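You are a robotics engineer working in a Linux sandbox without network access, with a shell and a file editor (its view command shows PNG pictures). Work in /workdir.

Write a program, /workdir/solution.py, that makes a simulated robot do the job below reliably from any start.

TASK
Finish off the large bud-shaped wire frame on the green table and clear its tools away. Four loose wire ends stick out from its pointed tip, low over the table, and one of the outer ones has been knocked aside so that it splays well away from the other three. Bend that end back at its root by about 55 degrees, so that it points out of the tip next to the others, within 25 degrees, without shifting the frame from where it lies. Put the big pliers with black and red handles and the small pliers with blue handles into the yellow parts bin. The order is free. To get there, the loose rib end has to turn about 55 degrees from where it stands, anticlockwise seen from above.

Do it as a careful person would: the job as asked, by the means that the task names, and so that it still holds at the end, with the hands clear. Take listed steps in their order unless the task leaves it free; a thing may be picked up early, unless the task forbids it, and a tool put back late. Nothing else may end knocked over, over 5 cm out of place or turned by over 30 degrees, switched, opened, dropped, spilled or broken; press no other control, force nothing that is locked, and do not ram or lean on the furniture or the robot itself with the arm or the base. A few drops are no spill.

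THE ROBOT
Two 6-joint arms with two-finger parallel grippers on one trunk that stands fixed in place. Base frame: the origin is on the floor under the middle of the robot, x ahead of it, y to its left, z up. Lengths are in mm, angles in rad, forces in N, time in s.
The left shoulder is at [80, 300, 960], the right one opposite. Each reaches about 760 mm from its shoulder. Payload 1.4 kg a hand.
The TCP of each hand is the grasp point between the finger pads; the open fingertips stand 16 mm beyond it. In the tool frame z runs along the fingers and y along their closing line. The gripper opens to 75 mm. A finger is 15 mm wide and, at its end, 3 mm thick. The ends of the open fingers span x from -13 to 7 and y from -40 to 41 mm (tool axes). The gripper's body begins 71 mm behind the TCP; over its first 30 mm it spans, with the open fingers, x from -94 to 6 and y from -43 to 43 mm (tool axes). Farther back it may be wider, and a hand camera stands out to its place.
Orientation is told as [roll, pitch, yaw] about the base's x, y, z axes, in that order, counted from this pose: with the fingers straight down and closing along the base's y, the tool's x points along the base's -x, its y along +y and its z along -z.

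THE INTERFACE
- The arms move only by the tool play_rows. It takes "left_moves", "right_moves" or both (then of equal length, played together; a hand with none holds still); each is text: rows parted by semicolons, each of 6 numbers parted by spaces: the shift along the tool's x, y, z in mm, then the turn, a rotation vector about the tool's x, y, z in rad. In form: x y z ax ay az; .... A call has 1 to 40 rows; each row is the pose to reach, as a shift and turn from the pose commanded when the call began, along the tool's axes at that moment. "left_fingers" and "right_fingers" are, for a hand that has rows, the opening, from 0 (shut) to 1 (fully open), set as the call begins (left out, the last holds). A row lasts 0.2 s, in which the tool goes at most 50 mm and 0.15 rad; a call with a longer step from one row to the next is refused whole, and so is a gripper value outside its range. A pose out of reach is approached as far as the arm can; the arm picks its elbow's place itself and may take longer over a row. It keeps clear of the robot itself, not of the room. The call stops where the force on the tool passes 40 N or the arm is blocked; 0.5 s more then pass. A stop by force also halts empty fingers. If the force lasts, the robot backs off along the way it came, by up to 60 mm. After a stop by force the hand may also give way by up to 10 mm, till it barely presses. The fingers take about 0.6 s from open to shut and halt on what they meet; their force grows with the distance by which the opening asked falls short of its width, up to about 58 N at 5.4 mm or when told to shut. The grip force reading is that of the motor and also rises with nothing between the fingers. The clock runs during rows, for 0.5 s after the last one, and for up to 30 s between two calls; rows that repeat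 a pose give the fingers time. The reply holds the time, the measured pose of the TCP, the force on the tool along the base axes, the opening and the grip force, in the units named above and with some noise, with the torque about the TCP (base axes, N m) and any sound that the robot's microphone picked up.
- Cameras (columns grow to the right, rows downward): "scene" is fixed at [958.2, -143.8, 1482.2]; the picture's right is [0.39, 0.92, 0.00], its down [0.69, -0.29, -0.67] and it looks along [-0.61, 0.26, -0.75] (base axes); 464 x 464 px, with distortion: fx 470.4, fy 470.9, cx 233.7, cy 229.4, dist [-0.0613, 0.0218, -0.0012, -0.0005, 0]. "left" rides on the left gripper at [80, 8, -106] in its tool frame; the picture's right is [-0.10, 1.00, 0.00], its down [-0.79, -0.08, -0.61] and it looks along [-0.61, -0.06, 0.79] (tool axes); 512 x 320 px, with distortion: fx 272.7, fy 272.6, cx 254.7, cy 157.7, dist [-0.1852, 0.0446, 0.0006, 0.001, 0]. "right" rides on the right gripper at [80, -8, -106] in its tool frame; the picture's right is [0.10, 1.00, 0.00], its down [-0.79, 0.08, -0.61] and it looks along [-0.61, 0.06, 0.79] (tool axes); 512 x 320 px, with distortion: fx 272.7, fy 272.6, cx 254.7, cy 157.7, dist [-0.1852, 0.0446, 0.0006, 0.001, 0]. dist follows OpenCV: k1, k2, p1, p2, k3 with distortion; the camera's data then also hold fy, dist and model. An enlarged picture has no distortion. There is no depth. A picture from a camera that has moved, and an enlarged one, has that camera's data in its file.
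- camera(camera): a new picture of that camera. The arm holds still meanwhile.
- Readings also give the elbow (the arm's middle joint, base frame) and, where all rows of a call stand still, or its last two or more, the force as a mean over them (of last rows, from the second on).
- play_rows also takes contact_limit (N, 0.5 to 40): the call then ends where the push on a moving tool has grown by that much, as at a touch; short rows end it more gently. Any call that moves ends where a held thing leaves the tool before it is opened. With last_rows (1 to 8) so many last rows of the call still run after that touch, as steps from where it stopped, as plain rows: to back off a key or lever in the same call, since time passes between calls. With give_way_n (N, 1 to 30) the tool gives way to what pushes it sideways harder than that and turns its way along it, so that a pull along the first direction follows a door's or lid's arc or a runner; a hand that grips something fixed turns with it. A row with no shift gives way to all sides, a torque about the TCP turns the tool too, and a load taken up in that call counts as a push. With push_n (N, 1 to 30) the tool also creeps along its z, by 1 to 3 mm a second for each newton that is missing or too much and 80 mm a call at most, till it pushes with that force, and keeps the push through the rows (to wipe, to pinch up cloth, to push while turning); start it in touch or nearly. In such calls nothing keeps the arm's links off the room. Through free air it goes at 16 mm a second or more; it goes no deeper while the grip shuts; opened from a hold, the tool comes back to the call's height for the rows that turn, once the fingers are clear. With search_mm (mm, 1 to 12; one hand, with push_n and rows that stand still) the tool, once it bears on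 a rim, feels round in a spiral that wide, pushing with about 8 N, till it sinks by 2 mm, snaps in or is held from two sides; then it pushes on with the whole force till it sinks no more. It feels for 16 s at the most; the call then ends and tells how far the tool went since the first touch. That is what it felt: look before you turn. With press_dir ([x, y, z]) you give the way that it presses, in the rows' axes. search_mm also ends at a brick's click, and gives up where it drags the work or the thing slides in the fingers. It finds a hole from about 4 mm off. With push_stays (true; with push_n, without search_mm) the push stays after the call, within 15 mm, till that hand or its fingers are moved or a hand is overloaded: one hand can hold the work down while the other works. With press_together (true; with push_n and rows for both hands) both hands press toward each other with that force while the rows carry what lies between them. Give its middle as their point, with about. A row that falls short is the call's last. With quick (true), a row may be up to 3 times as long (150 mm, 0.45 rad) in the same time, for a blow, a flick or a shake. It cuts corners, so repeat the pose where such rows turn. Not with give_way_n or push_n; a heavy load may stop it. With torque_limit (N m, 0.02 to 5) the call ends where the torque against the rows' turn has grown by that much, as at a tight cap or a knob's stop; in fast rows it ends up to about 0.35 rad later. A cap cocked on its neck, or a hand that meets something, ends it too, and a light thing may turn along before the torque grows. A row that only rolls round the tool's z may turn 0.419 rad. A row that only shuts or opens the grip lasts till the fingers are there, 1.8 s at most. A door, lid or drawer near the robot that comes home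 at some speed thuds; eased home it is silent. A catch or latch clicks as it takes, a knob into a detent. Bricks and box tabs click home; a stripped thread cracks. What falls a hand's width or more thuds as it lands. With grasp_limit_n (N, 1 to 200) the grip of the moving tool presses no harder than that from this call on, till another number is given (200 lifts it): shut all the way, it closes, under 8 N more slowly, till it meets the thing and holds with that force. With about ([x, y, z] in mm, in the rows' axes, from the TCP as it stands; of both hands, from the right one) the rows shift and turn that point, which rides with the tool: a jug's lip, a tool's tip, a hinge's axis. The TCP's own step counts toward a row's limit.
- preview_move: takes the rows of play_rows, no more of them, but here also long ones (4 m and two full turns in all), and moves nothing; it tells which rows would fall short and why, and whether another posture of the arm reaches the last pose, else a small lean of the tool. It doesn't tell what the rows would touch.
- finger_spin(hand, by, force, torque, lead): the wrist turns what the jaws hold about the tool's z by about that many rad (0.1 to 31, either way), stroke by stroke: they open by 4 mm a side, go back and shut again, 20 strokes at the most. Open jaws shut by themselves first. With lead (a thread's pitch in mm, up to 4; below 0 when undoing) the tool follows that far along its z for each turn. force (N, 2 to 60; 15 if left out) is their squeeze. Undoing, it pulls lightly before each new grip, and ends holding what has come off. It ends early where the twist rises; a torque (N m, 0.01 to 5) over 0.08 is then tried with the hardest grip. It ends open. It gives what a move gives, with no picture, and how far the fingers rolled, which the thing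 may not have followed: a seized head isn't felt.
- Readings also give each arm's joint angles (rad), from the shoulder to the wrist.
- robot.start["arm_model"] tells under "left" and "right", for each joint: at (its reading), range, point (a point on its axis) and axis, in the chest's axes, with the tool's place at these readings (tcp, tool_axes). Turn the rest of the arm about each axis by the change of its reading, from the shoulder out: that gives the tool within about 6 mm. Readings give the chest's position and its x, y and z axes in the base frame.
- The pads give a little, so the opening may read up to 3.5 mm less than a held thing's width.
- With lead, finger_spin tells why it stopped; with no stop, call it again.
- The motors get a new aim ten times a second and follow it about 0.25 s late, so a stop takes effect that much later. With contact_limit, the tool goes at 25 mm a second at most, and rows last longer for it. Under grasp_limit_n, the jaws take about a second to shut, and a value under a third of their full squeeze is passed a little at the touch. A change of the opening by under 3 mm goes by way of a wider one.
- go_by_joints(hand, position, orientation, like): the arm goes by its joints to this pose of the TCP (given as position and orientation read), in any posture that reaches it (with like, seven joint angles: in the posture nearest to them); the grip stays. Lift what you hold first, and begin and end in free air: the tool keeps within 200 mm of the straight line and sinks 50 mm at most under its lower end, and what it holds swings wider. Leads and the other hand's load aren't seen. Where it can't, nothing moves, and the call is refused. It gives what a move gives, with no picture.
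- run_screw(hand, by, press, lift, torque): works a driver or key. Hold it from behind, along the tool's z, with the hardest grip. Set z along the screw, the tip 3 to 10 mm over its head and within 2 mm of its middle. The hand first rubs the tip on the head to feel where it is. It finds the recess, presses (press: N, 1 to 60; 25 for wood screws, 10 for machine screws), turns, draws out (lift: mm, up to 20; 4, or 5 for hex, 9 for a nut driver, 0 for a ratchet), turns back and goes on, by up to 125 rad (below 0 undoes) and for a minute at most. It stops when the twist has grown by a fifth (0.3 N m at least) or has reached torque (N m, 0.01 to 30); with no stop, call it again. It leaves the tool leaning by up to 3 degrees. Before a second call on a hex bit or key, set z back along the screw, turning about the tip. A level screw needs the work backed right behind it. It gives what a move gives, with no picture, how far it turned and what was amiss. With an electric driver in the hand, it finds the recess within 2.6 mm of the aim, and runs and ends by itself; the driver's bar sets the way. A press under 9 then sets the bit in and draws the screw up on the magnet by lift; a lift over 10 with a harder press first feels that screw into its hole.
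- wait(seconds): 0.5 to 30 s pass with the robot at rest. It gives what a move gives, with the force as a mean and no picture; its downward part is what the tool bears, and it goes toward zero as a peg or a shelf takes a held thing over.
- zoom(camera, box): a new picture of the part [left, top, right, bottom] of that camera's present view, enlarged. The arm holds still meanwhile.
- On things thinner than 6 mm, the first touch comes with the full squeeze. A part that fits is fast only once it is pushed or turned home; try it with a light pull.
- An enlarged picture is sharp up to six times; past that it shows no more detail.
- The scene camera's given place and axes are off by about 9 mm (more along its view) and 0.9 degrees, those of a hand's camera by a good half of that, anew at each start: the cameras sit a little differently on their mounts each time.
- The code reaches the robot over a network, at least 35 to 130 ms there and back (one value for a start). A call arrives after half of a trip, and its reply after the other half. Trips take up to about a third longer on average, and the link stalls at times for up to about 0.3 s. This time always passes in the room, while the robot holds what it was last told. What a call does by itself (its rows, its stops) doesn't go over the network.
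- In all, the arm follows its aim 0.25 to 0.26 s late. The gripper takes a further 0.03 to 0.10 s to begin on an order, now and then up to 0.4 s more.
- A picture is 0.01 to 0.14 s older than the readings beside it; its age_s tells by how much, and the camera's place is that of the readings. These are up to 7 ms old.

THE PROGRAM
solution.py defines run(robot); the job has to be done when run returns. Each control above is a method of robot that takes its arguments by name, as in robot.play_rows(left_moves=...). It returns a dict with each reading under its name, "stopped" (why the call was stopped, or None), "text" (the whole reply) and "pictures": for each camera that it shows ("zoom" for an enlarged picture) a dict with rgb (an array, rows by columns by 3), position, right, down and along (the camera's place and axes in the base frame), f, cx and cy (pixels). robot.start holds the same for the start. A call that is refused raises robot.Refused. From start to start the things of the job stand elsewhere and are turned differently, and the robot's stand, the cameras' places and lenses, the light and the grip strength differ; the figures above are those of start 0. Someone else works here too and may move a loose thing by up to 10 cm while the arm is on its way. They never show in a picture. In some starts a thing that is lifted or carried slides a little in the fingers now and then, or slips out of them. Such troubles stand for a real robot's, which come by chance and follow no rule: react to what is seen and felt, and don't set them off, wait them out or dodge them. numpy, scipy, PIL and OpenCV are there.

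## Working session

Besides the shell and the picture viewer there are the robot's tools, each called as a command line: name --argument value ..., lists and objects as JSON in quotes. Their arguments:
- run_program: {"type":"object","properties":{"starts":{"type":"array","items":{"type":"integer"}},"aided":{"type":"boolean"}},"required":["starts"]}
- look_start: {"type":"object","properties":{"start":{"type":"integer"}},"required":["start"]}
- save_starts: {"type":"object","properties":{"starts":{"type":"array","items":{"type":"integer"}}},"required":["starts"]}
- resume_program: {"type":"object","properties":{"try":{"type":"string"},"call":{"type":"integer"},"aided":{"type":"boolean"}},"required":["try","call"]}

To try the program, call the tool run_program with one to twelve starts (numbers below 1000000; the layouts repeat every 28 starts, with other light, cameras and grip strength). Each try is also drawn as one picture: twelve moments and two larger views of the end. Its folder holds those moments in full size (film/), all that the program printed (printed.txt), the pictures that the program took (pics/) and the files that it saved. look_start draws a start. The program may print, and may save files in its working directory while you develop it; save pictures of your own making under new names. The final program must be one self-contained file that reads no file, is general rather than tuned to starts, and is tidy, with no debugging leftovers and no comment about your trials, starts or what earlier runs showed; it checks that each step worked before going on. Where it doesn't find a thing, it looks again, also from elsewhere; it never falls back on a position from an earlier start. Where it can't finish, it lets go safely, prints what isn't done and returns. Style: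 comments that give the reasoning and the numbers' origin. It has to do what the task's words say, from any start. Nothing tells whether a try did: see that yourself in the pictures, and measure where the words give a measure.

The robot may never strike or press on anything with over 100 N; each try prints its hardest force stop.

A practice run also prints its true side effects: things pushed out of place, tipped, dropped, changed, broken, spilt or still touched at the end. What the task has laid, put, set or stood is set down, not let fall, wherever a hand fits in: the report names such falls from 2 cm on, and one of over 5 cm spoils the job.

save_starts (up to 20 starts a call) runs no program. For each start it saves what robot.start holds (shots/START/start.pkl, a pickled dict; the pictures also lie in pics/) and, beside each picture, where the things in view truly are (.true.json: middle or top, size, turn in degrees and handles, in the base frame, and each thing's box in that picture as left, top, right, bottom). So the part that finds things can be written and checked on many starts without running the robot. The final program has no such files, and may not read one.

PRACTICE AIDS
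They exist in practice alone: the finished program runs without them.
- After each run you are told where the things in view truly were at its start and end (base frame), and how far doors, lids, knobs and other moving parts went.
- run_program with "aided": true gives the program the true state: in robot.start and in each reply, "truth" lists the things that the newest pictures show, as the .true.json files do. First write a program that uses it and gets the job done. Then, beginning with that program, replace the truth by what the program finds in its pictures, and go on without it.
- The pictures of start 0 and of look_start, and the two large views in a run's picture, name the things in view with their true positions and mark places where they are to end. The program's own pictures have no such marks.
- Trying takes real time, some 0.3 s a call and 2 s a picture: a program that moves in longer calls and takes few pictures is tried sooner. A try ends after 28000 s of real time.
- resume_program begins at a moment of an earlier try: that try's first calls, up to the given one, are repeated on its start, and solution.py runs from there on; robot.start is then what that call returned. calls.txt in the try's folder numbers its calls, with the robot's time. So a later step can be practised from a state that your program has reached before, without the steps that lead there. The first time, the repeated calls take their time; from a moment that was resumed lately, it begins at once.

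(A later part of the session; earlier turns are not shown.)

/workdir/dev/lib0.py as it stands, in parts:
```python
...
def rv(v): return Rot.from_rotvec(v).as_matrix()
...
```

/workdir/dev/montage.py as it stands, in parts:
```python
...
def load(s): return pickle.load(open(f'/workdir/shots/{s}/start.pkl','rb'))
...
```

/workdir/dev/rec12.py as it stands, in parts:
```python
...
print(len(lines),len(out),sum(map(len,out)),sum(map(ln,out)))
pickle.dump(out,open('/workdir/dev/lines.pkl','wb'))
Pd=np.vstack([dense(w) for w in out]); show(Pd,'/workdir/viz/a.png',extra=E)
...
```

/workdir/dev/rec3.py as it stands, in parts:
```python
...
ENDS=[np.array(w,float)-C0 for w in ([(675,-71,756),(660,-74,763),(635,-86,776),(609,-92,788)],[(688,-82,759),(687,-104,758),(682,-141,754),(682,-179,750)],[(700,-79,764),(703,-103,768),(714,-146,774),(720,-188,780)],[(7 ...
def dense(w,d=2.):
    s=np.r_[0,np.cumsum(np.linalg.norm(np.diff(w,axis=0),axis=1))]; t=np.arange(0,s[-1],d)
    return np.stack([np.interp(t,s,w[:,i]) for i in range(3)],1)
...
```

View /workdir/viz/a.png

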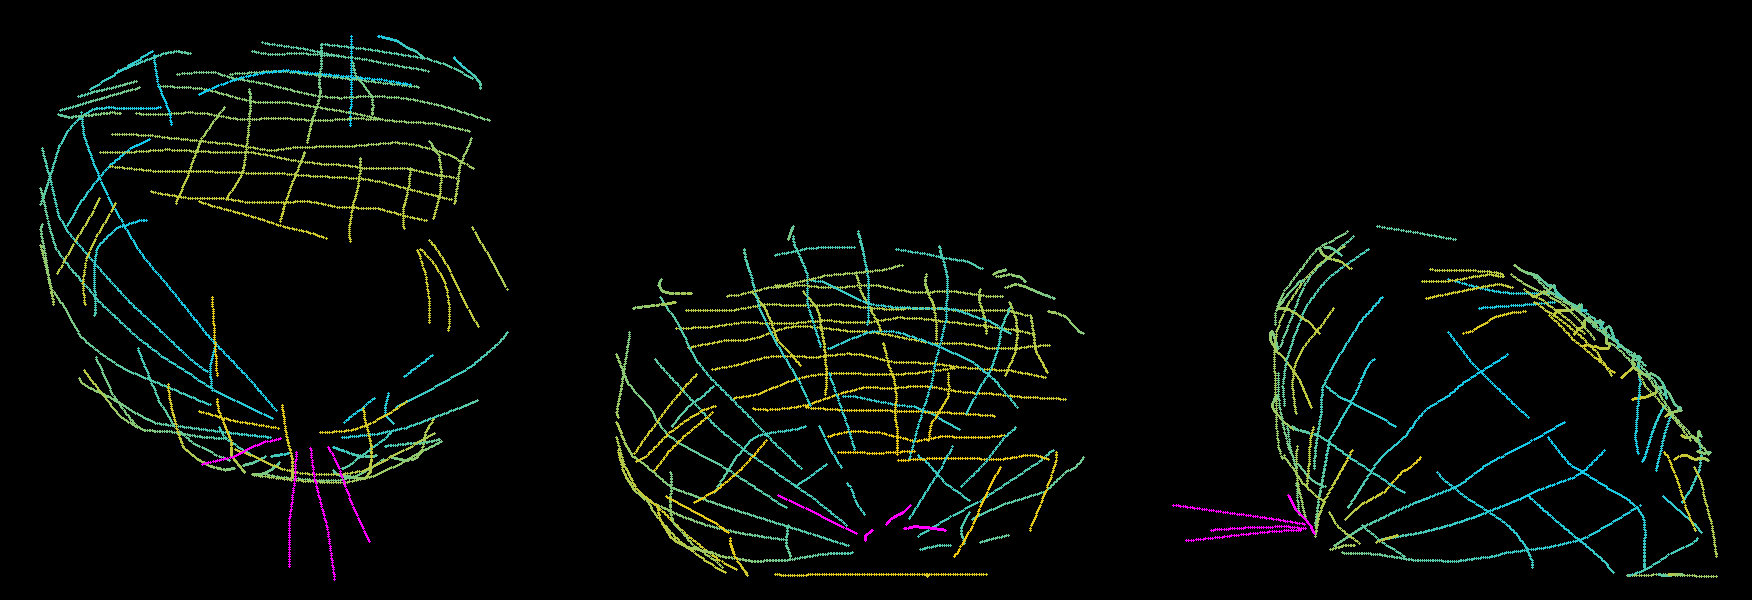

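```bash
cd /workdir; ls; ls dev; cat dev/lib0.py; cat dev/e3.py
```

```text
dev
pics
runs
shots
solution.py
start0
viz
P1.npy
P2.npy
P3.npy
P4.npy
P5.npy
Pall.npy
allviews.pkl
e1.py
e2.py
e3.py
errfit.py
handshape.py
handviews.pkl
handviews7.pkl
lib0.py
lines.pkl
montage.py
reach.py
rec1.py
rec10.py
rec11.py
rec12.py
rec2.py
rec3.py
rec4.py
rec5.py
rec6.py
rec7.py
rec8.py
rec9.py
sceneviews.pkl
sceneviews2.pkl
t.py
tab.py
tab2.py
tab3.py
votes.npz
wm.py
import numpy as np, cv2, pickle, json
from scipy.spatial.transform import Rotation as Rot
R0=np.diag([-1.,1.,-1.])
def rv(v): return Rot.from_rotvec(v).as_matrix()
def logR(R): return Rot.from_matrix(R).as_rotvec()
def from_rpy(o): return Rot.from_euler('xyz',o).as_matrix()@R0
def toolR(yaw=0,tilt=0,roll=0):
    """heading yaw, lean forward by tilt, roll about own axis (deg)"""
    y,t,r=np.radians([yaw,tilt,roll])
    return rv([0,0,y])@rv([0,-t,0])@rv([0,0,r])@R0
class Bot:
    def __init__(s,robot):
        s.r=robot; s.last=robot.start; s.n=0; s.log=[]
    def pose(s,h): return np.array(s.last[h+'_position'],float),from_rpy(s.last[h+'_orientation'])
    def take(s,rep):
        s.last={**s.last,**rep}
        s.log.append({k:v for k,v in rep.items() if k!='text'})
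        return rep
    def move(s,h,p,R=None,step=30,rstep=0.1,fingers=None,hold=0,**kw):
        p0,Ra=s.pose(h)
        if R is None: R=Ra
        d=Ra.T@(np.array(p,float)-p0); w=logR(Ra.T@R)
        n=int(max(1,np.ceil(np.linalg.norm(d)/step),np.ceil(np.linalg.norm(w)/rstep)))
        n=min(n,40-hold)
        rows=[np.r_[d,w]*min(i+1,n)/n for i in range(n+hold)]
        a={h+'_moves':'; '.join(' '.join('%.4f'%x for x in r) for r in rows)}
        if fingers is not None: a[h+'_fingers']=fingers
        rep=s.take(s.r.play_rows(**a,**kw))
        p1,R1=s.pose(h)
        print('move',h,np.round(p),'got',p1,'err',np.round(p1-p,1),np.round(np.degrees(logR(R1@R.T)),1),'F',rep[h+'_ft_force'],rep['stopped'],list(rep.get('pictures',{})))
        return rep
    def cam(s,c): return s.take(s.r.camera(camera=c))
    def zoom(s,c,box): return s.take(s.r.zoom(camera=c,box=[int(b) for b in box]))
    def save(s): pickle.dump(s.log,open('log.pkl','wb'))
class Kin:
    def __init__(s,start,h):
        m=start['arm_model'][h]; k=[0,1,3,4,5,6]
        s.at=np.array(m['at'])[k]; s.lo,s.hi=np.array(m['range'])[k].T
        c=np.array(start['chest position'])
        s.pt=np.array(m['point'])[k]+c; s.ax=np.array(m['axis'])[k]; s.ax/=np.linalg.norm(s.ax,axis=1)[:,None]
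        s.tcp=np.array(m['tcp'])+c; u,_,vt=np.linalg.svd(np.array(m['tool_axes']).T); s.R=u@vt
    def fk(s,q):
        R=np.eye(3); t=np.zeros(3); P=[];A=[]
        for i in range(6):
            P.append(R@s.pt[i]+t); A.append(R@s.ax[i])
            Ri=cv2.Rodrigues(s.ax[i]*(q[i]-s.at[i]))[0]
            t=R@(s.pt[i]-Ri@s.pt[i])+t; R=R@Ri
        return R@s.tcp+t,R@s.R,np.array(P),np.array(A)
    def ik(s,p,R,q=None,margin=0.05):
        q=s.at.copy() if q is None else q.copy()
        for it in range(60):
            p1,R1,P,A=s.fk(q)
            e=np.r_[p-p1,200*cv2.Rodrigues(R@R1.T)[0].ravel()]
            if np.linalg.norm(e)<0.3: return q
            J=np.vstack([np.cross(A,p1-P).T,200*A.T])
            dq=np.linalg.solve(J.T@J+25*np.eye(6),J.T@e)
            dq*=min(1,0.4/np.abs(dq).max())
            q=np.clip(q+dq,s.lo+margin,s.hi-margin)
        return None
def proj(c,P):
    P=np.atleast_2d(P)-c['position']; z=P@c['along']; x=P@c['right']/z; y=P@c['down']/z
    if 'dist' in c:
        k1,k2,p1,p2,k3=c['dist']; r=x*x+y*y; g=1+k1*r+k2*r*r+k3*r**3
        x,y=x*g+2*p1*x*y+p2*(r+2*x*x), y*g+p1*(r+2*y*y)+2*p2*x*y
    return np.stack([c['f']*x+c['cx'],c.get('fy',c['f'])*y+c['cy']],1)
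HAND=np.array([[0,0,10],[0,40,10],[0,-40,10],[80,0,-106],[100,0,-106],[-94,60,-71],[-94,-60,-71],[6,60,-71],[6,-60,-71],[-120,0,-170],[-120,0,-270],[-44,60,-240],[-44,-60,-240]],float)
def run(robot):
    b=Bot(robot); b.log.append({k:v for k,v in robot.start.items() if k!='text'})
    T={t['name']:t for t in robot.start['truth']}
    C=np.array(T['large wire frame']['centre'])*[1,1,0]
    sc=robot.start['pictures']['scene']; rng=np.random.default_rng(1)
    def free(p,R,h):
        P=HAND@R.T+p
        d=np.maximum(np.abs(P-C-[0,0,870])-[220,193,150],0)
        return np.linalg.norm(d,axis=1).min()>35 and P[:,2].min()>875 and P[:,0].min()>150 and P[:,1].min()>-470 and (P[:,1].min()>-20 if h=='left' else P[:,1].max()<60)
    import io,contextlib
    for h in('left','right'):
        K=Kin(robot.start,h); sg=1 if h=='left' else -1
        with contextlib.redirect_stdout(io.StringIO()):
            b.move(h,[310,300*sg,960],toolR(0,0))
        if h=='left':
            for roll,f in((0,1),(90,1),(-90,0),(0,0),(0,1)):
                with contextlib.redirect_stdout(io.StringIO()): b.move(h,[290,300*sg,900],toolR(0,0,roll),fingers=f,hold=3)
                u,v=proj(sc,[310,300*sg,1000])[0]
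                if (roll,f)!=(0,1) or len(b.log)<5: b.zoom('scene',[u-100,v-100,u+100,v+100])
        n=0
        for it in range(40000):
            p=np.array([rng.uniform(220,640),sg*rng.uniform(20,430),rng.uniform(900,1120)])
            hd=np.degrees(np.arctan2(p[1]-300*sg,p[0]-60))
            R=rv(np.radians([rng.uniform(-25,25),0,0]))@toolR(hd,rng.uniform(-5,45),rng.uniform(-100,100))
            if not free(p,R,h): continue
            tgt=C+([0,-155,790] if h=='right' and n%3 else [-130,0,860])
            cp=p+R@[80,8*sg,-106]; al=R@[-.61,-.06*sg,.79]; dn=R@[-.79,-.08*sg,-.61]; ri=R@[-.1*sg,1,0]
            d=tgt-cp
            if d@al<0 or not -0.42<d@dn/(d@al)<-0.05 or abs(d@ri/(d@al))>0.6: continue
            p0,Ra=b.pose(h); w=logR(Ra.T@R); q=None; ok=True
            for t in np.linspace(0,1,12)[1:]:
                pt,Rt=p0+(p-p0)*t,Ra@rv(w*t)
                if not free(pt,Rt,h) and t>.15: ok=False;break
                q=K.ik(pt,Rt,q,0.1)
                if q is None: ok=False;break
            if not ok: continue
            with contextlib.redirect_stdout(io.StringIO()): r=b.move(h,p,R,hold=3)
            if r['stopped'] or 'reach' in r['text']: print(r['stopped'],r['text'][-400:])
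            c=b.cam(h)['pictures'][h]
            u,v=proj(c,tgt)[0]; u=np.clip(u,100,411); v=np.clip(v,62,240)
            b.zoom(h,[u-100,v-62,u+100,v+62]); n+=1
            if n==(22 if h=='right' else 16): break
        print(h,n,it)
        with contextlib.redirect_stdout(io.StringIO()):
            p0,Ra=b.pose(h); b.move(h,[min(p0[0],300),p0[1],max(p0[2],960)],Ra); b.move(h,[260,330*sg,980],toolR(0,0))
    b.save()
```

```bash
cd /workdir; cat dev/wm.py dev/rec1.py dev/rec3.py dev/rec4.py dev/rec7.py
```

```text
import numpy as np, cv2
def wiremap(rgb,w=3.0):
    """w: wire width px -> likelihood 0..1, greenness of the background"""
    im=cv2.GaussianBlur(rgb.astype(np.float32),(0,0),max(0.6,w/4))
    k=int(2*w+2)|1
    se=cv2.getStructuringElement(cv2.MORPH_ELLIPSE,(k,k))
    rb=(im[...,0]+im[...,2])/2; g=im[...,1]
    grey=(rb+4)/(g+4); bgg=cv2.morphologyEx(grey,cv2.MORPH_OPEN,se)
    a=(grey-bgg)/np.maximum(1-bgg,0.15)
    lin=(im/255)**2.2
    C=np.maximum(lin[...,1]-(lin[...,0]+lin[...,2])/2,0)
    bg=cv2.morphologyEx(C,cv2.MORPH_CLOSE,se)
    b=(bg-C)/(bg+0.002)*np.clip((0.97-lin[...,1])/0.2,0,1)
    green=(bgg<0.9)&(cv2.morphologyEx(im[...,0]/(g+4),cv2.MORPH_OPEN,se)<0.88)&(cv2.morphologyEx(im[...,2]/(g+4),cv2.MORPH_OPEN,se)<0.88)
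    return np.clip(np.minimum(a,b),0,1)*green,green
import sys; sys.path.insert(0,'/workdir/dev')
from lib0 import *
from scipy.optimize import least_squares
import itertools
S=[0,1,3,4,11,14,16,19,25,27]
def adj(c,x,about=None):
    c=dict(c); R=rv(x[:3])
    for k in('right','down','along'): c[k]=R@c[k]
    c['position']=c['position']+x[3:6] if about is None else about+R@(c['position']-about)+x[3:6]
    return c
def wiremap(rgb,s=1.2,k=9):
    im=cv2.GaussianBlur(rgb.astype(np.float32),(0,0),s)+4
    g=(im[...,0]+im[...,2])/2/im[...,1]
    se=cv2.getStructuringElement(cv2.MORPH_ELLIPSE,(k,k))
    th=cv2.morphologyEx(g,cv2.MORPH_TOPHAT,se)
    bg=g-th
    return th,bg
if __name__=='__main__':
  out={}
  for s in S:
    L=pickle.load(open(f'/workdir/runs/006_start{s}/log.pkl','rb'))
    sc=L[0]['pictures']['scene']
    T=json.load(open(f'/workdir/shots/{s}/pics/000_scene.true.json'))['things']
    use=[t for t in T if 'size' in t and 'box' in t and t['name'] in('parts bin','thick wooden mandrel','combination pliers','small blue pliers')]
    def res(x):
        c=adj(sc,x); r=[]
        for t in use:
            P=np.array(list(itertools.product([-.5,.5],repeat=3)))*t['size']@rv([0,0,np.radians(t['yaw'])]).T+t['centre']
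            uv=proj(c,P); b=np.r_[uv.min(0),uv.max(0)]
            r+=[b[i]-t['box'][i] for i in range(4) if 2<t['box'][i]<461]
        return np.r_[r,x[:3]/0.016,x[3:]/9]
    f=least_squares(res,np.zeros(6),loss='soft_l1',x_scale=[.01]*3+[10]*3)
    print(s,np.round(np.degrees(f.x[:3]),2),np.round(f.x[3:],1),np.round(f.fun[:-6],0).astype(int))
  L=pickle.load(open(f'/workdir/runs/006_start0/log.pkl','rb'))
  Z=[r['pictures']['zoom'] for r in L if 'zoom' in r.get('pictures',{})]
  print([round(z['f']) for z in Z])
  a=[Z[i]['rgb'] for i in (-1,-2,-3)]
  M=np.vstack([np.hstack([x,cv2.cvtColor(np.clip(wiremap(x,0.8,7)[0]*1000,0,255).astype(np.uint8),cv2.COLOR_GRAY2RGB)]) for x in a])
  cv2.imwrite('/workdir/viz/a.png',cv2.resize(M[...,::-1],None,fx=1.4,fy=1.4))
import sys; sys.path.insert(0,'/workdir/dev')
from lib0 import *; from wm import *
from rec1 import adj
from scipy import ndimage as ndi
from scipy.optimize import minimize
from scipy.spatial import cKDTree
C0=np.array([681,84,0.])
ENDS=[np.array(w,float)-C0 for w in ([(675,-71,756),(660,-74,763),(635,-86,776),(609,-92,788)],[(688,-82,759),(687,-104,758),(682,-141,754),(682,-179,750)],[(700,-79,764),(703,-103,768),(714,-146,774),(720,-188,780)],[(715,-78,760),(723,-94,762),(735,-127,761),(749,-157,759)])]
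def dense(w,d=2.):
    s=np.r_[0,np.cumsum(np.linalg.norm(np.diff(w,axis=0),axis=1))]; t=np.arange(0,s[-1],d)
    return np.stack([np.interp(t,s,w[:,i]) for i in range(3)],1)
E=np.vstack([dense(w) for w in ENDS]); TIP=np.array([15,-155,760.])
def samp(M,uv): return ndi.map_coordinates(M,[uv[:,1],uv[:,0]],order=1,mode='constant')
def resp(c,s):
    m=np.clip(c['M']*2.5,0,1)
    return cv2.GaussianBlur(m,(0,0),s)-cv2.GaussianBlur(m,(0,0),s*3+2)
def shift(c,P,rng,s=1.5):
    M=resp(c,s); uv=np.round(proj(c,P)).astype(int); Mp=np.pad(M,rng+300)
    A=np.zeros((2*rng+1,)*2,np.float32)
    for u,v in uv:
        if -250<u<M.shape[1]+250 and -250<v<M.shape[0]+250: A+=Mp[v+300:v+301+2*rng,u+300:u+301+2*rng]
    j,i=np.unravel_index(A.argmax(),A.shape); B=A.copy(); B[max(0,j-5):j+6,max(0,i-5):i+6]=0
    d=np.linalg.norm(c['position']-TIP)
    w=(c['right']*(j-rng)-c['down']*(i-rng))/c['f']
    return adj(c,np.r_[w,0,0,0]),A.max()/len(P),B.max()/len(P),(i-rng,j-rng)
def refine(c,P,sig,prior=0.002):
    ctr=P.mean(0); sc=np.array([.005]*3+[1]*3)
    for s in sig:
        M=resp(c,s)
        f=lambda x:-samp(M,proj(adj(c,x*sc,ctr),P)).mean()*10+prior*(x@x)*.1
        r=minimize(f,np.zeros(6),method='BFGS',options=dict(eps=.05,maxiter=25,gtol=2e-3))
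        c=adj(c,r.x*sc,ctr)
    return c,-r.fun/10
def carve(V,lo,hi,step,ctr,rad,thr,minv=4,dil=1):
    xs=[np.arange(lo[i],hi[i],step,dtype=np.float32) for i in range(3)]
    Ms=[np.where(c['G'],np.clip(cv2.dilate(c['M'],np.ones((dil,dil)))*3,0,1),np.nan).astype(np.float32) for c in V]
    out=[];sc=[]
    for z in xs[2]:
        P=np.stack(np.meshgrid(xs[0],xs[1],[z],indexing='ij'),-1).reshape(-1,3)
        P=P[np.linalg.norm(P-ctr,axis=1)<rad]
        if not len(P): continue
        s=np.zeros(len(P)); n=np.zeros(len(P))
        for c,M in zip(V,Ms):
            uv=np.round(proj(c,P)).astype(int); ok=(uv[:,0]>=0)&(uv[:,1]>=0)&(uv[:,0]<M.shape[1])&(uv[:,1]<M.shape[0])
            v=np.full(len(P),np.nan,np.float32); v[ok]=M[uv[ok,1],uv[ok,0]]; g=~np.isnan(v)
            s[g]+=v[g]; n+=g
        q=(s+0.2*2)/(n+2); k=(q>thr)&(n>=minv); out.append(P[k]); sc.append(q[k])
    return np.vstack(out),np.concatenate(sc)
def thin(P,q,r):
    t=cKDTree(P); dead=np.zeros(len(P),bool); keep=[]
    for i in np.argsort(-q):
        if dead[i]: continue
        keep.append(i); dead[t.query_ball_point(P[i],r)]=True
    return P[keep],q[keep]
def show(P,name,k=1.2,lo=(-240,-290,700),hi=(240,210,1040),extra=None):
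    ims=[]
    for a,b in((0,1),(0,2),(1,2)):
        im=np.zeros((int((hi[1]-lo[1])*k),int((hi[a]-lo[a])*k),3),np.uint8); d=3-a-b
        for p in P:
            t=(p[d]-lo[d])/(hi[d]-lo[d])
            cv2.circle(im,(int((p[a]-lo[a])*k),im.shape[0]-int((p[b]-lo[b])*k)),1,(int(255*(1-t)),200,int(255*t)),-1)
        if extra is not None:
            for p in extra: cv2.circle(im,(int((p[a]-lo[a])*k),im.shape[0]-int((p[b]-lo[b])*k)),1,(255,0,255),-1)
        ims.append(im)
    cv2.imwrite(name,np.hstack(ims))
if __name__=='__main__':
    V=pickle.load(open('/workdir/dev/sceneviews.pkl','rb'))
    for i,c in enumerate(V):
        c2,a,b,d=shift(c,E,50); print(c['s'],round(a,3),round(b,3),d); c['ok']=a>1.35*b
        if c['ok']: V[i]={**c2,'ok':True}
    lo=np.array([-230,-285,716]); hi=np.array([230,200,1030])
    for rad in(50,70,100,140,190,260,400,400):
        G=[c for c in V if c['ok']]
        P,q=carve(G,lo,hi,1.0 if rad<100 else 1.5,TIP,rad,0.62,4,2); P,q=thin(P,q,2.5)
        Pm=np.vstack([P[np.argsort(-q)[:3000]],E,E])
        o=[]
        for i,c in enumerate(V):
            if not c['ok']:
                c2,a,b,d=shift(c,Pm[::2],50); print('  new',c['s'],round(a,3),round(b,3),d)
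                if a<1.3*b: continue
                c={**c2,'ok':True}
            V[i],s=refine(c,Pm,[2,1.2]); o.append((c['s'],round(float(s),2)))
        print(rad,len(P),o,flush=True)
    pickle.dump(V,open('/workdir/dev/sceneviews2.pkl','wb')); np.save('/workdir/dev/P1.npy',np.c_[P,q])
    show(P,'/workdir/viz/a.png',extra=E)
import sys; sys.path.insert(0,'/workdir/dev')
from rec3 import *
def ridges(M,s=1.3,thr=0.06):
    m=np.sqrt(np.clip(M,0,1)).astype(np.float32)
    xx=ndi.gaussian_filter(m,s,order=(0,2)); yy=ndi.gaussian_filter(m,s,order=(2,0)); xy=ndi.gaussian_filter(m,s,order=(1,1))
    g=ndi.gaussian_filter(m,s)
    lam=-((xx+yy)/2-np.hypot((xx-yy)/2,xy))*s*s
    th=0.5*np.arctan2(-2*xy,yy-xx)
    nx,ny=np.cos(th),np.sin(th); Y,X=np.mgrid[:M.shape[0],:M.shape[1]].astype(np.float32)
    a=cv2.remap(g,X+nx,Y+ny,1); b=cv2.remap(g,X-nx,Y-ny,1)
    R=(lam>thr)&(g>=a)&(g>=b)
    off=np.clip((a-b)/(2*(2*g-a-b)+1e-6),-.5,.5)
    D,(iy,ix)=ndi.distance_transform_edt(~R,return_indices=True)
    return dict(D=D.astype(np.float32),px=(X+off*nx)[iy,ix],py=(Y+off*ny)[iy,ix],nx=nx[iy,ix],ny=ny[iy,ix])
def meas(c,P):
    uv=proj(c,P); H,W=c['G'].shape; u=np.clip(np.round(uv[:,0]).astype(int),0,W-1); v=np.clip(np.round(uv[:,1]).astype(int),0,H-1)
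    z=(P-c['position'])@c['along']
    ok=(uv[:,0]>1)&(uv[:,0]<W-2)&(uv[:,1]>1)&(uv[:,1]<H-2)&c['G'][v,u]&(z>30)
    r=c['r']; k=z/c['f']
    return ok,r['D'][v,u]*k,uv,u,v,k
def planes(c,uv,u,v):
    r=c['r']; nx,ny=r['nx'][v,u],r['ny'][v,u]; px,py=r['px'][v,u],r['py'][v,u]
    n=nx[:,None]*c['right']+ny[:,None]*c['down']-((nx*(px-c['cx'])+ny*(py-c['cy']))/c['f'])[:,None]*c['along']
    return n/np.linalg.norm(n,axis=1)[:,None]
def fitpts(V,P,sig,its=3):
    for it in range(its):
        N=[];Wt=[];OK=[];Rs=[]
        for c in V:
            ok,d,uv,u,v,k=meas(c,P); n=planes(c,uv,u,v); rs=np.einsum('ij,ij->i',P-c['position'],n)
            N.append(n); Wt.append(ok*np.exp(-np.maximum(np.abs(rs),d-0.7*k)**2/2/sig**2)); OK.append(ok); Rs.append(rs)
        N=np.array(N);Wt=np.array(Wt);OK=np.array(OK);Rs=np.array(Rs); w=Wt
        for j in range(3):
            A=np.einsum('vp,vpi,vpj->pij',w,N,N); ev,U=np.linalg.eigh(A); D=U[:,:,0]
            w=Wt*np.exp(-np.einsum('vpi,pi->vp',N,D)**2/2/(0.3,0.2,0.15)[j]**2)
        if it<its-1:
            A=np.einsum('vp,vpi,vpj->pij',w,N,N)+0.1*np.eye(3)+10*D[:,:,None]*D[:,None,:]
            P=P-np.linalg.solve(A,np.einsum('vp,vpi->pi',w*Rs,N)[...,None])[...,0]
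    return P,D,w.sum(0)/(OK.sum(0)+2),OK.sum(0),ev[:,1]
def carve2(V,lo,hi,step,ctr,rad,sig,thr,pre=0.45):
    xs=[np.arange(lo[i],hi[i],step,dtype=np.float32) for i in range(3)]; cand=[]
    for z in xs[2]:
        P=np.stack(np.meshgrid(xs[0],xs[1],[z],indexing='ij'),-1).reshape(-1,3); P=P[np.linalg.norm(P-ctr,axis=1)<rad]
        if not len(P): continue
        s=np.zeros(len(P)); n=np.zeros(len(P))
        for c in V:
            ok,d,*_=meas(c,P); s+=ok*np.exp(-d*d/2/(sig*sig+step*step/6)); n+=ok
        cand.append(P[s/(n+2)>pre])
    cand=np.vstack(cand).astype(float); o=[fitpts(V,cand[i:i+20000],sig) for i in range(0,len(cand),20000)]
    P,D,q,n,e=[np.concatenate(x) for x in zip(*o)]; k=(q>thr)&(e>0.25); P,D,q=P[k],D[k],q[k]
    t=cKDTree(P); dead=np.zeros(len(P),bool); keep=[]
    for i in np.argsort(-q):
        if not dead[i]: keep.append(i); dead[t.query_ball_point(P[i],1.8)]=True
    P,D,q=P[keep],D[keep],q[keep]
    t=cKDTree(P); pr=t.query_pairs(5.5,output_type='ndarray'); d=P[pr[:,0]]-P[pr[:,1]]; d/=np.linalg.norm(d,axis=1)[:,None]
    g=(np.abs((d*D[pr[:,0]]).sum(1))>.93)&(np.abs((d*D[pr[:,1]]).sum(1))>.93); pr=pr[g]
    from scipy.sparse import coo_matrix; from scipy.sparse.csgraph import connected_components
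    _,lab=connected_components(coo_matrix((np.ones(len(pr)),pr.T),shape=(len(P),)*2),directed=False)
    k=np.bincount(lab)[lab]>=5
    return P[k],D[k],q[k]
def icp(c,P,D,sigs,pri=(0.05,8.)):
    ctr=P.mean(0); tot=np.zeros(6)
    for sig in sigs:
        ok,d,uv,u,v,k=meas(c,P); n=planes(c,uv,u,v); rs=np.einsum('ij,ij->i',P-c['position'],n)
        w=ok*np.exp(-np.maximum(np.abs(rs),d-.7*k)**2/2/sig**2)*np.exp(-np.einsum('ij,ij->i',n,D)**2/2/.15**2)
        J=np.c_[np.cross(P-ctr,n),n]; L=np.diag([1/pri[0]**2]*3+[1/pri[1]**2]*3)*5
        x=np.linalg.solve(J.T@(J*w[:,None])+L,J.T@(w*rs)-L@tot); tot+=x
        c=adj(c,x,ctr)
    return c,w.sum()/max(1,ok.sum())
ED=np.vstack([np.gradient(dense(w),axis=0) for w in ENDS]); ED/=np.linalg.norm(ED,axis=1)[:,None]
lo=np.array([-230,-285,716]); hi=np.array([230,200,1030])
if __name__=='__main__':
    V=pickle.load(open('/workdir/dev/sceneviews.pkl','rb'))
    for i,c in enumerate(V):
        c['r']=ridges(c['M']); c2,a,b,d=shift(c,E,50); c['ok']=a>1.35*b
        if c['ok']: V[i]={**c2,'ok':True}
    for rad in(50,60,75,90,110,130,160,190,230,280,400,400):
        G=[c for c in V if c['ok']]
        P,D,q=carve2(G,lo,hi,1.5,TIP,rad,1.0,0.42)
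        Pm=np.vstack([P,E]); Dm=np.vstack([D,ED]); o=[]
        for i,c in enumerate(V):
            if not c['ok']:
                c2,a,b,d=shift(c,Pm[::2],70)
                if a<1.3*b: continue
                c={**c2,'ok':True}
            V[i],s=icp(c,Pm,Dm,[2.5]*4+[1.5]*4+[1]*4,(0.015,8)); o.append((c['s'],round(float(s),2)))
        print(rad,len(P),o,flush=True)
    pickle.dump(V,open('/workdir/dev/sceneviews2.pkl','wb')); np.save('/workdir/dev/P1.npy',np.c_[P,D,q])
    show(P,'/workdir/viz/a.png',extra=E)
import sys; sys.path.insert(0,'/workdir/dev')
from rec4 import *
FC={4:(656,136),11:(706,184)}
X=np.load('/workdir/dev/P2.npy'); P=np.vstack([X[:,:3],E]); D=np.vstack([X[:,3:],ED])
out=[]
for s in FC:
    L=pickle.load(open(f'/workdir/runs/007_start{s}/log.pkl','rb')); C=np.r_[FC[s],0.]; last={}; h=None
    for r in L:
        last={**last,**r}; pic=r.get('pictures',{})
        if len(pic)==1 and list(pic)[0] in('left','right'): h=list(pic)[0]
        z=pic.get('zoom')
        if z is None or z['rgb'].shape[0]!=320: continue
        c=dict(z); c['position']=z['position']-C
        uv=proj(c,P); vis=(uv[:,0]>-100)&(uv[:,0]<612)&(uv[:,1]>-100)&(uv[:,1]<420)&((P-c['position'])@c['along']>50)
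        Pv,Dv=P[vis],D[vis]; dist=np.percentile(np.linalg.norm(Pv-c['position'],axis=1),30)
        c['M'],c['G']=wiremap(z['rgb'],2.0*z['f']/dist); c['G']&=cv2.blur(z['rgb'][...,1].astype(float)-z['rgb'][...,0],(9,9))>15; c['M']*=c['G']; c['r']=ridges(c['M'],1.2,0.04); c['s']=s; c['h']=h
        res=[]; ax=Pv.mean(0)-c['position']; ax/=np.linalg.norm(ax)
        for roll in(-4,-2,0,2,4):
          for near in (1,0):
            sel=np.linalg.norm(Pv-c['position'],axis=1)<(dist*1.2 if near else 1e4)
            c2,a,b,d=shift(adj(c,np.r_[np.radians(roll)*ax,0,0,0]),Pv[sel][::2],90,2.5)
            c2,sc=icp(c2,Pv,Dv,[4]*4+[2.5]*5+[1.5]*4+[1]*4,(0.05,10)); res.append((sc,c2))
        sc,c2=max(res,key=lambda x:x[0]); B=lambda c:np.array([c['right'],c['down'],c['along']]).T
        Re=B(c2)@B(c).T; p=np.array(last[h+'_position'])-C; R=from_rpy(last[h+'_orientation'])
        dt=c2['position']+Re@(p-c['position'])-p
        c2.update(sc=sc,read=dict(pos=c['position'],B=B(c)),q=np.array(last[h+'_joint angles'])[[0,1,3,4,5,6]],p=p,R=R,C=C,Re=Re,dt=dt)
        out.append(c2)
        print(s,h[0],'%.2f'%sc,'base',np.round(np.degrees(logR(Re)),1),'tool',np.round(np.degrees(R.T@logR(Re)),1),'tcp',np.round(dt).astype(int),'q',np.round(c2['q'],1))
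pickle.dump(out,open('/workdir/dev/handviews7.pkl','wb'))
```

View /workdir/start0/pics/000_scene.png

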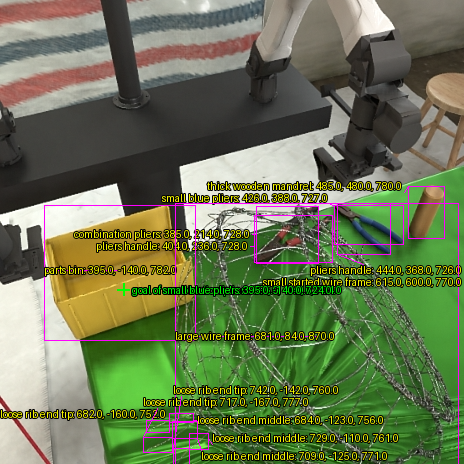

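```bash
cd /workdir; python3 -c "
import json
for s in (0,):
    T=json.load(open(f'shots/{s}/pics/000_scene.true.json'))
    for t in T['things']: print({k:v for k,v in t.items() if k!='box'})
"; ls runs; cat runs/006_start0/printed.txt | tail -30 | cut -c1-300
```

```text
{'name': 'combination pliers', 'centre': [385.0, 214.0, 728.0], 'size': [210.0, 48.0, 19.0], 'yaw': -71.0, 'tilt': 0, 'foot_top_z': [719.0, 738.0]}
{'name': 'scrap tray', 'top': [395.0, -140.0, 724.0], 'size': [136.0, 221.0], 'yaw': -180.0}
{'name': 'small blue pliers', 'centre': [426.0, 388.0, 727.0], 'size': [168.0, 39.0, 15.0], 'yaw': -159.0, 'tilt': 0, 'foot_top_z': [719.0, 734.0]}
{'name': 'pliers handle', 'centre': [404.0, 236.0, 728.0], 'moves': 'turns', 'axis': [0.0, 0.0, -1.0], 'pivot': [410.0, 169.0, 728.0], 'now': 1.0, 'shut_open': [0.0, 32.0]}
{'name': 'pliers handle', 'centre': [444.0, 368.0, 726.0], 'moves': 'turns', 'axis': [0.0, 0.0, -1.0], 'pivot': [391.0, 366.0, 727.0], 'now': 6.0, 'shut_open': [0.0, 32.0]}
{'name': 'parts bin', 'centre': [395.0, -140.0, 782.0], 'size': [150.0, 235.0, 125.0], 'yaw': -180.0, 'tilt': 0, 'foot_top_z': [720.0, 845.0], 'handles': [[395.0, -26.0, 785.0]]}
{'name': 'thick wooden mandrel', 'centre': [485.0, 480.0, 780.0], 'size': [40.0, 40.0, 120.0], 'yaw': -180.0, 'tilt': 0, 'foot_top_z': [720.0, 840.0]}
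{'name': 'upright wire end tip', 'centre': [636.0, 513.0, 879.0], 'moves': 'turns', 'axis': [-0.97, -0.23, 0.0], 'pivot': [636.0, 514.0, 865.0], 'now': -0.0, 'shut_open': [0.0, 178.0]}
{'name': 'loose rib end tip', 'centre': [682.0, -160.0, 752.0], 'moves': 'turns', 'axis': [-0.85, 0.09, -0.52], 'pivot': [682.0, -141.0, 754.0], 'now': -0.0, 'shut_open': [0.0, 178.0]}
{'name': 'large wire frame', 'centre': [681.0, 84.0, 870.0], 'size': [439.0, 385.0, 301.0], 'yaw': -180.0, 'tilt': 0, 'foot_top_z': [719.0, 1020.0]}
{'name': 'loose rib end middle', 'centre': [684.0, -123.0, 756.0], 'moves': 'turns', 'axis': [-0.52, -0.03, 0.85], 'pivot': [687.0, -104.0, 758.0], 'now': -0.0, 'shut_open': [0.0, 178.0]}
{'name': 'loose rib end tip', 'centre': [717.0, -167.0, 777.0], 'moves': 'turns', 'axis': [-0.98, -0.19, -0.07], 'pivot': [714.0, -146.0, 774.0], 'now': -0.0, 'shut_open': [0.0, 178.0]}
{'name': 'loose rib end middle', 'centre': [709.0, -125.0, 771.0], 'moves': 'turns', 'axis': [-0.09, 0.11, 0.99], 'pivot': [703.0, -103.0, 768.0], 'now': -0.0, 'shut_open': [0.0, 178.0]}
{'name': 'small started wire frame', 'centre': [615.0, 600.0, 770.0], 'size': [174.0, 173.0, 102.0], 'yaw': 180.0, 'tilt': 0, 'foot_top_z': [720.0, 821.0]}
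{'name': 'loose rib end tip', 'centre': [742.0, -142.0, 760.0], 'moves': 'turns', 'axis': [-0.78, -0.37, 0.51], 'pivot': [735.0, -127.0, 761.0], 'now': -0.0, 'shut_open': [0.0, 178.0]}
{'name': 'loose rib end middle', 'centre': [729.0, -110.0, 761.0], 'moves': 'turns', 'axis': [0.49, 0.14, 0.86], 'pivot': [723.0, -94.0, 762.0], 'now': 0.0, 'shut_open': [0.0, 178.0]}
002_start1
004_start0
005_start0
006_start0
006_start1
006_start11
006_start14
006_start16
006_start19
006_start25
006_start27
006_start3
006_start4
007_start11
007_start4
move right [ 360 -300  950] got [ 363.9 -300.   950. ] err [3.9 0.  0. ] [ 0.2 -0.1  0.1] F [4.5, -1.0, 1.3] None []
move right [ 431. -226.  940.] got [ 425.7 -226.9  940.9] err [-5.3 -0.9  0.9] [ 0.   0.  -0.9] F [-1.8, -1.2, -0.6] None []
move right [ 531. -326.  910.] got [ 533.2 -323.4  911.2] err [2.2 2.6 1.2] [-0.3 -0.1  0.6] F [-6.7, 0.4, -1.9] None []
move right [ 511. -226.  880.] got [ 510.  -228.5  873.9] err [-1.  -2.5 -6.1] [-0.3  0.7  0.2] F [8.1, 1.6, 0.2] None []
move right [ 611. -326.  870.] got [ 611.4 -323.2  879.7] err [0.4 2.8 9.7] [ 0.  -0.8 -0.2] F [-7.1, 0.0, -1.2] None []
```

```bash
cd /workdir; cat > dev/v1.py <<'E'
import sys; sys.path.insert(0,'/workdir/dev')
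from rec3 import *
L=pickle.load(open('/workdir/dev/lines.pkl','rb'))
k=3.0
def pan(a,b,lo,hi,sel):
    im=np.full((int((hi[1]-lo[1])*k),int((hi[0]-lo[0])*k),3),255,np.uint8)
    f=lambda p:(int((p[a]-lo[0])*k),im.shape[0]-int((p[b]-lo[1])*k))
    for x in range(-300,1100,20):
        if lo[0]<=x<=hi[0]: cv2.line(im,(int((x-lo[0])*k),0),(int((x-lo[0])*k),2000),(235,235,235)); cv2.putText(im,str(x),(int((x-lo[0])*k),12),0,.33,(0,0,0))
        if lo[1]<=x<=hi[1]: y=im.shape[0]-int((x-lo[1])*k); cv2.line(im,(0,y),(2000,y),(235,235,235)); cv2.putText(im,str(x),(0,y),0,.33,(0,0,0))
    for l in L:
        for p in dense(np.array(l,float),1):
            if sel(p):
                t=np.clip((p[2]-720)/200,0,1); cv2.circle(im,f(p),2,(int(255*(1-t)),int(180*t),0),-1)
    for w in ENDS:
        for p in dense(w,1): cv2.circle(im,f(p),2,(0,0,255),-1)
    R=rv(np.radians(55)*np.array([.45,-.11,.89])); w=(ENDS[0]-ENDS[0][0])@R.T+ENDS[0][0]
    for p in dense(w,3): cv2.circle(im,f(p),2,(0,160,255),-1)
    return im
A=pan(0,1,(-200,-290),(90,-40),lambda p:p[2]<920 and p[1]<-40)
B=pan(1,2,(-290,715),(-90,965),lambda p:-110<p[0]<60)
cv2.imwrite('/workdir/viz/a.png',np.hstack([A,B]))
E
python3 dev/v1.py
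```

```text
(no output)
```

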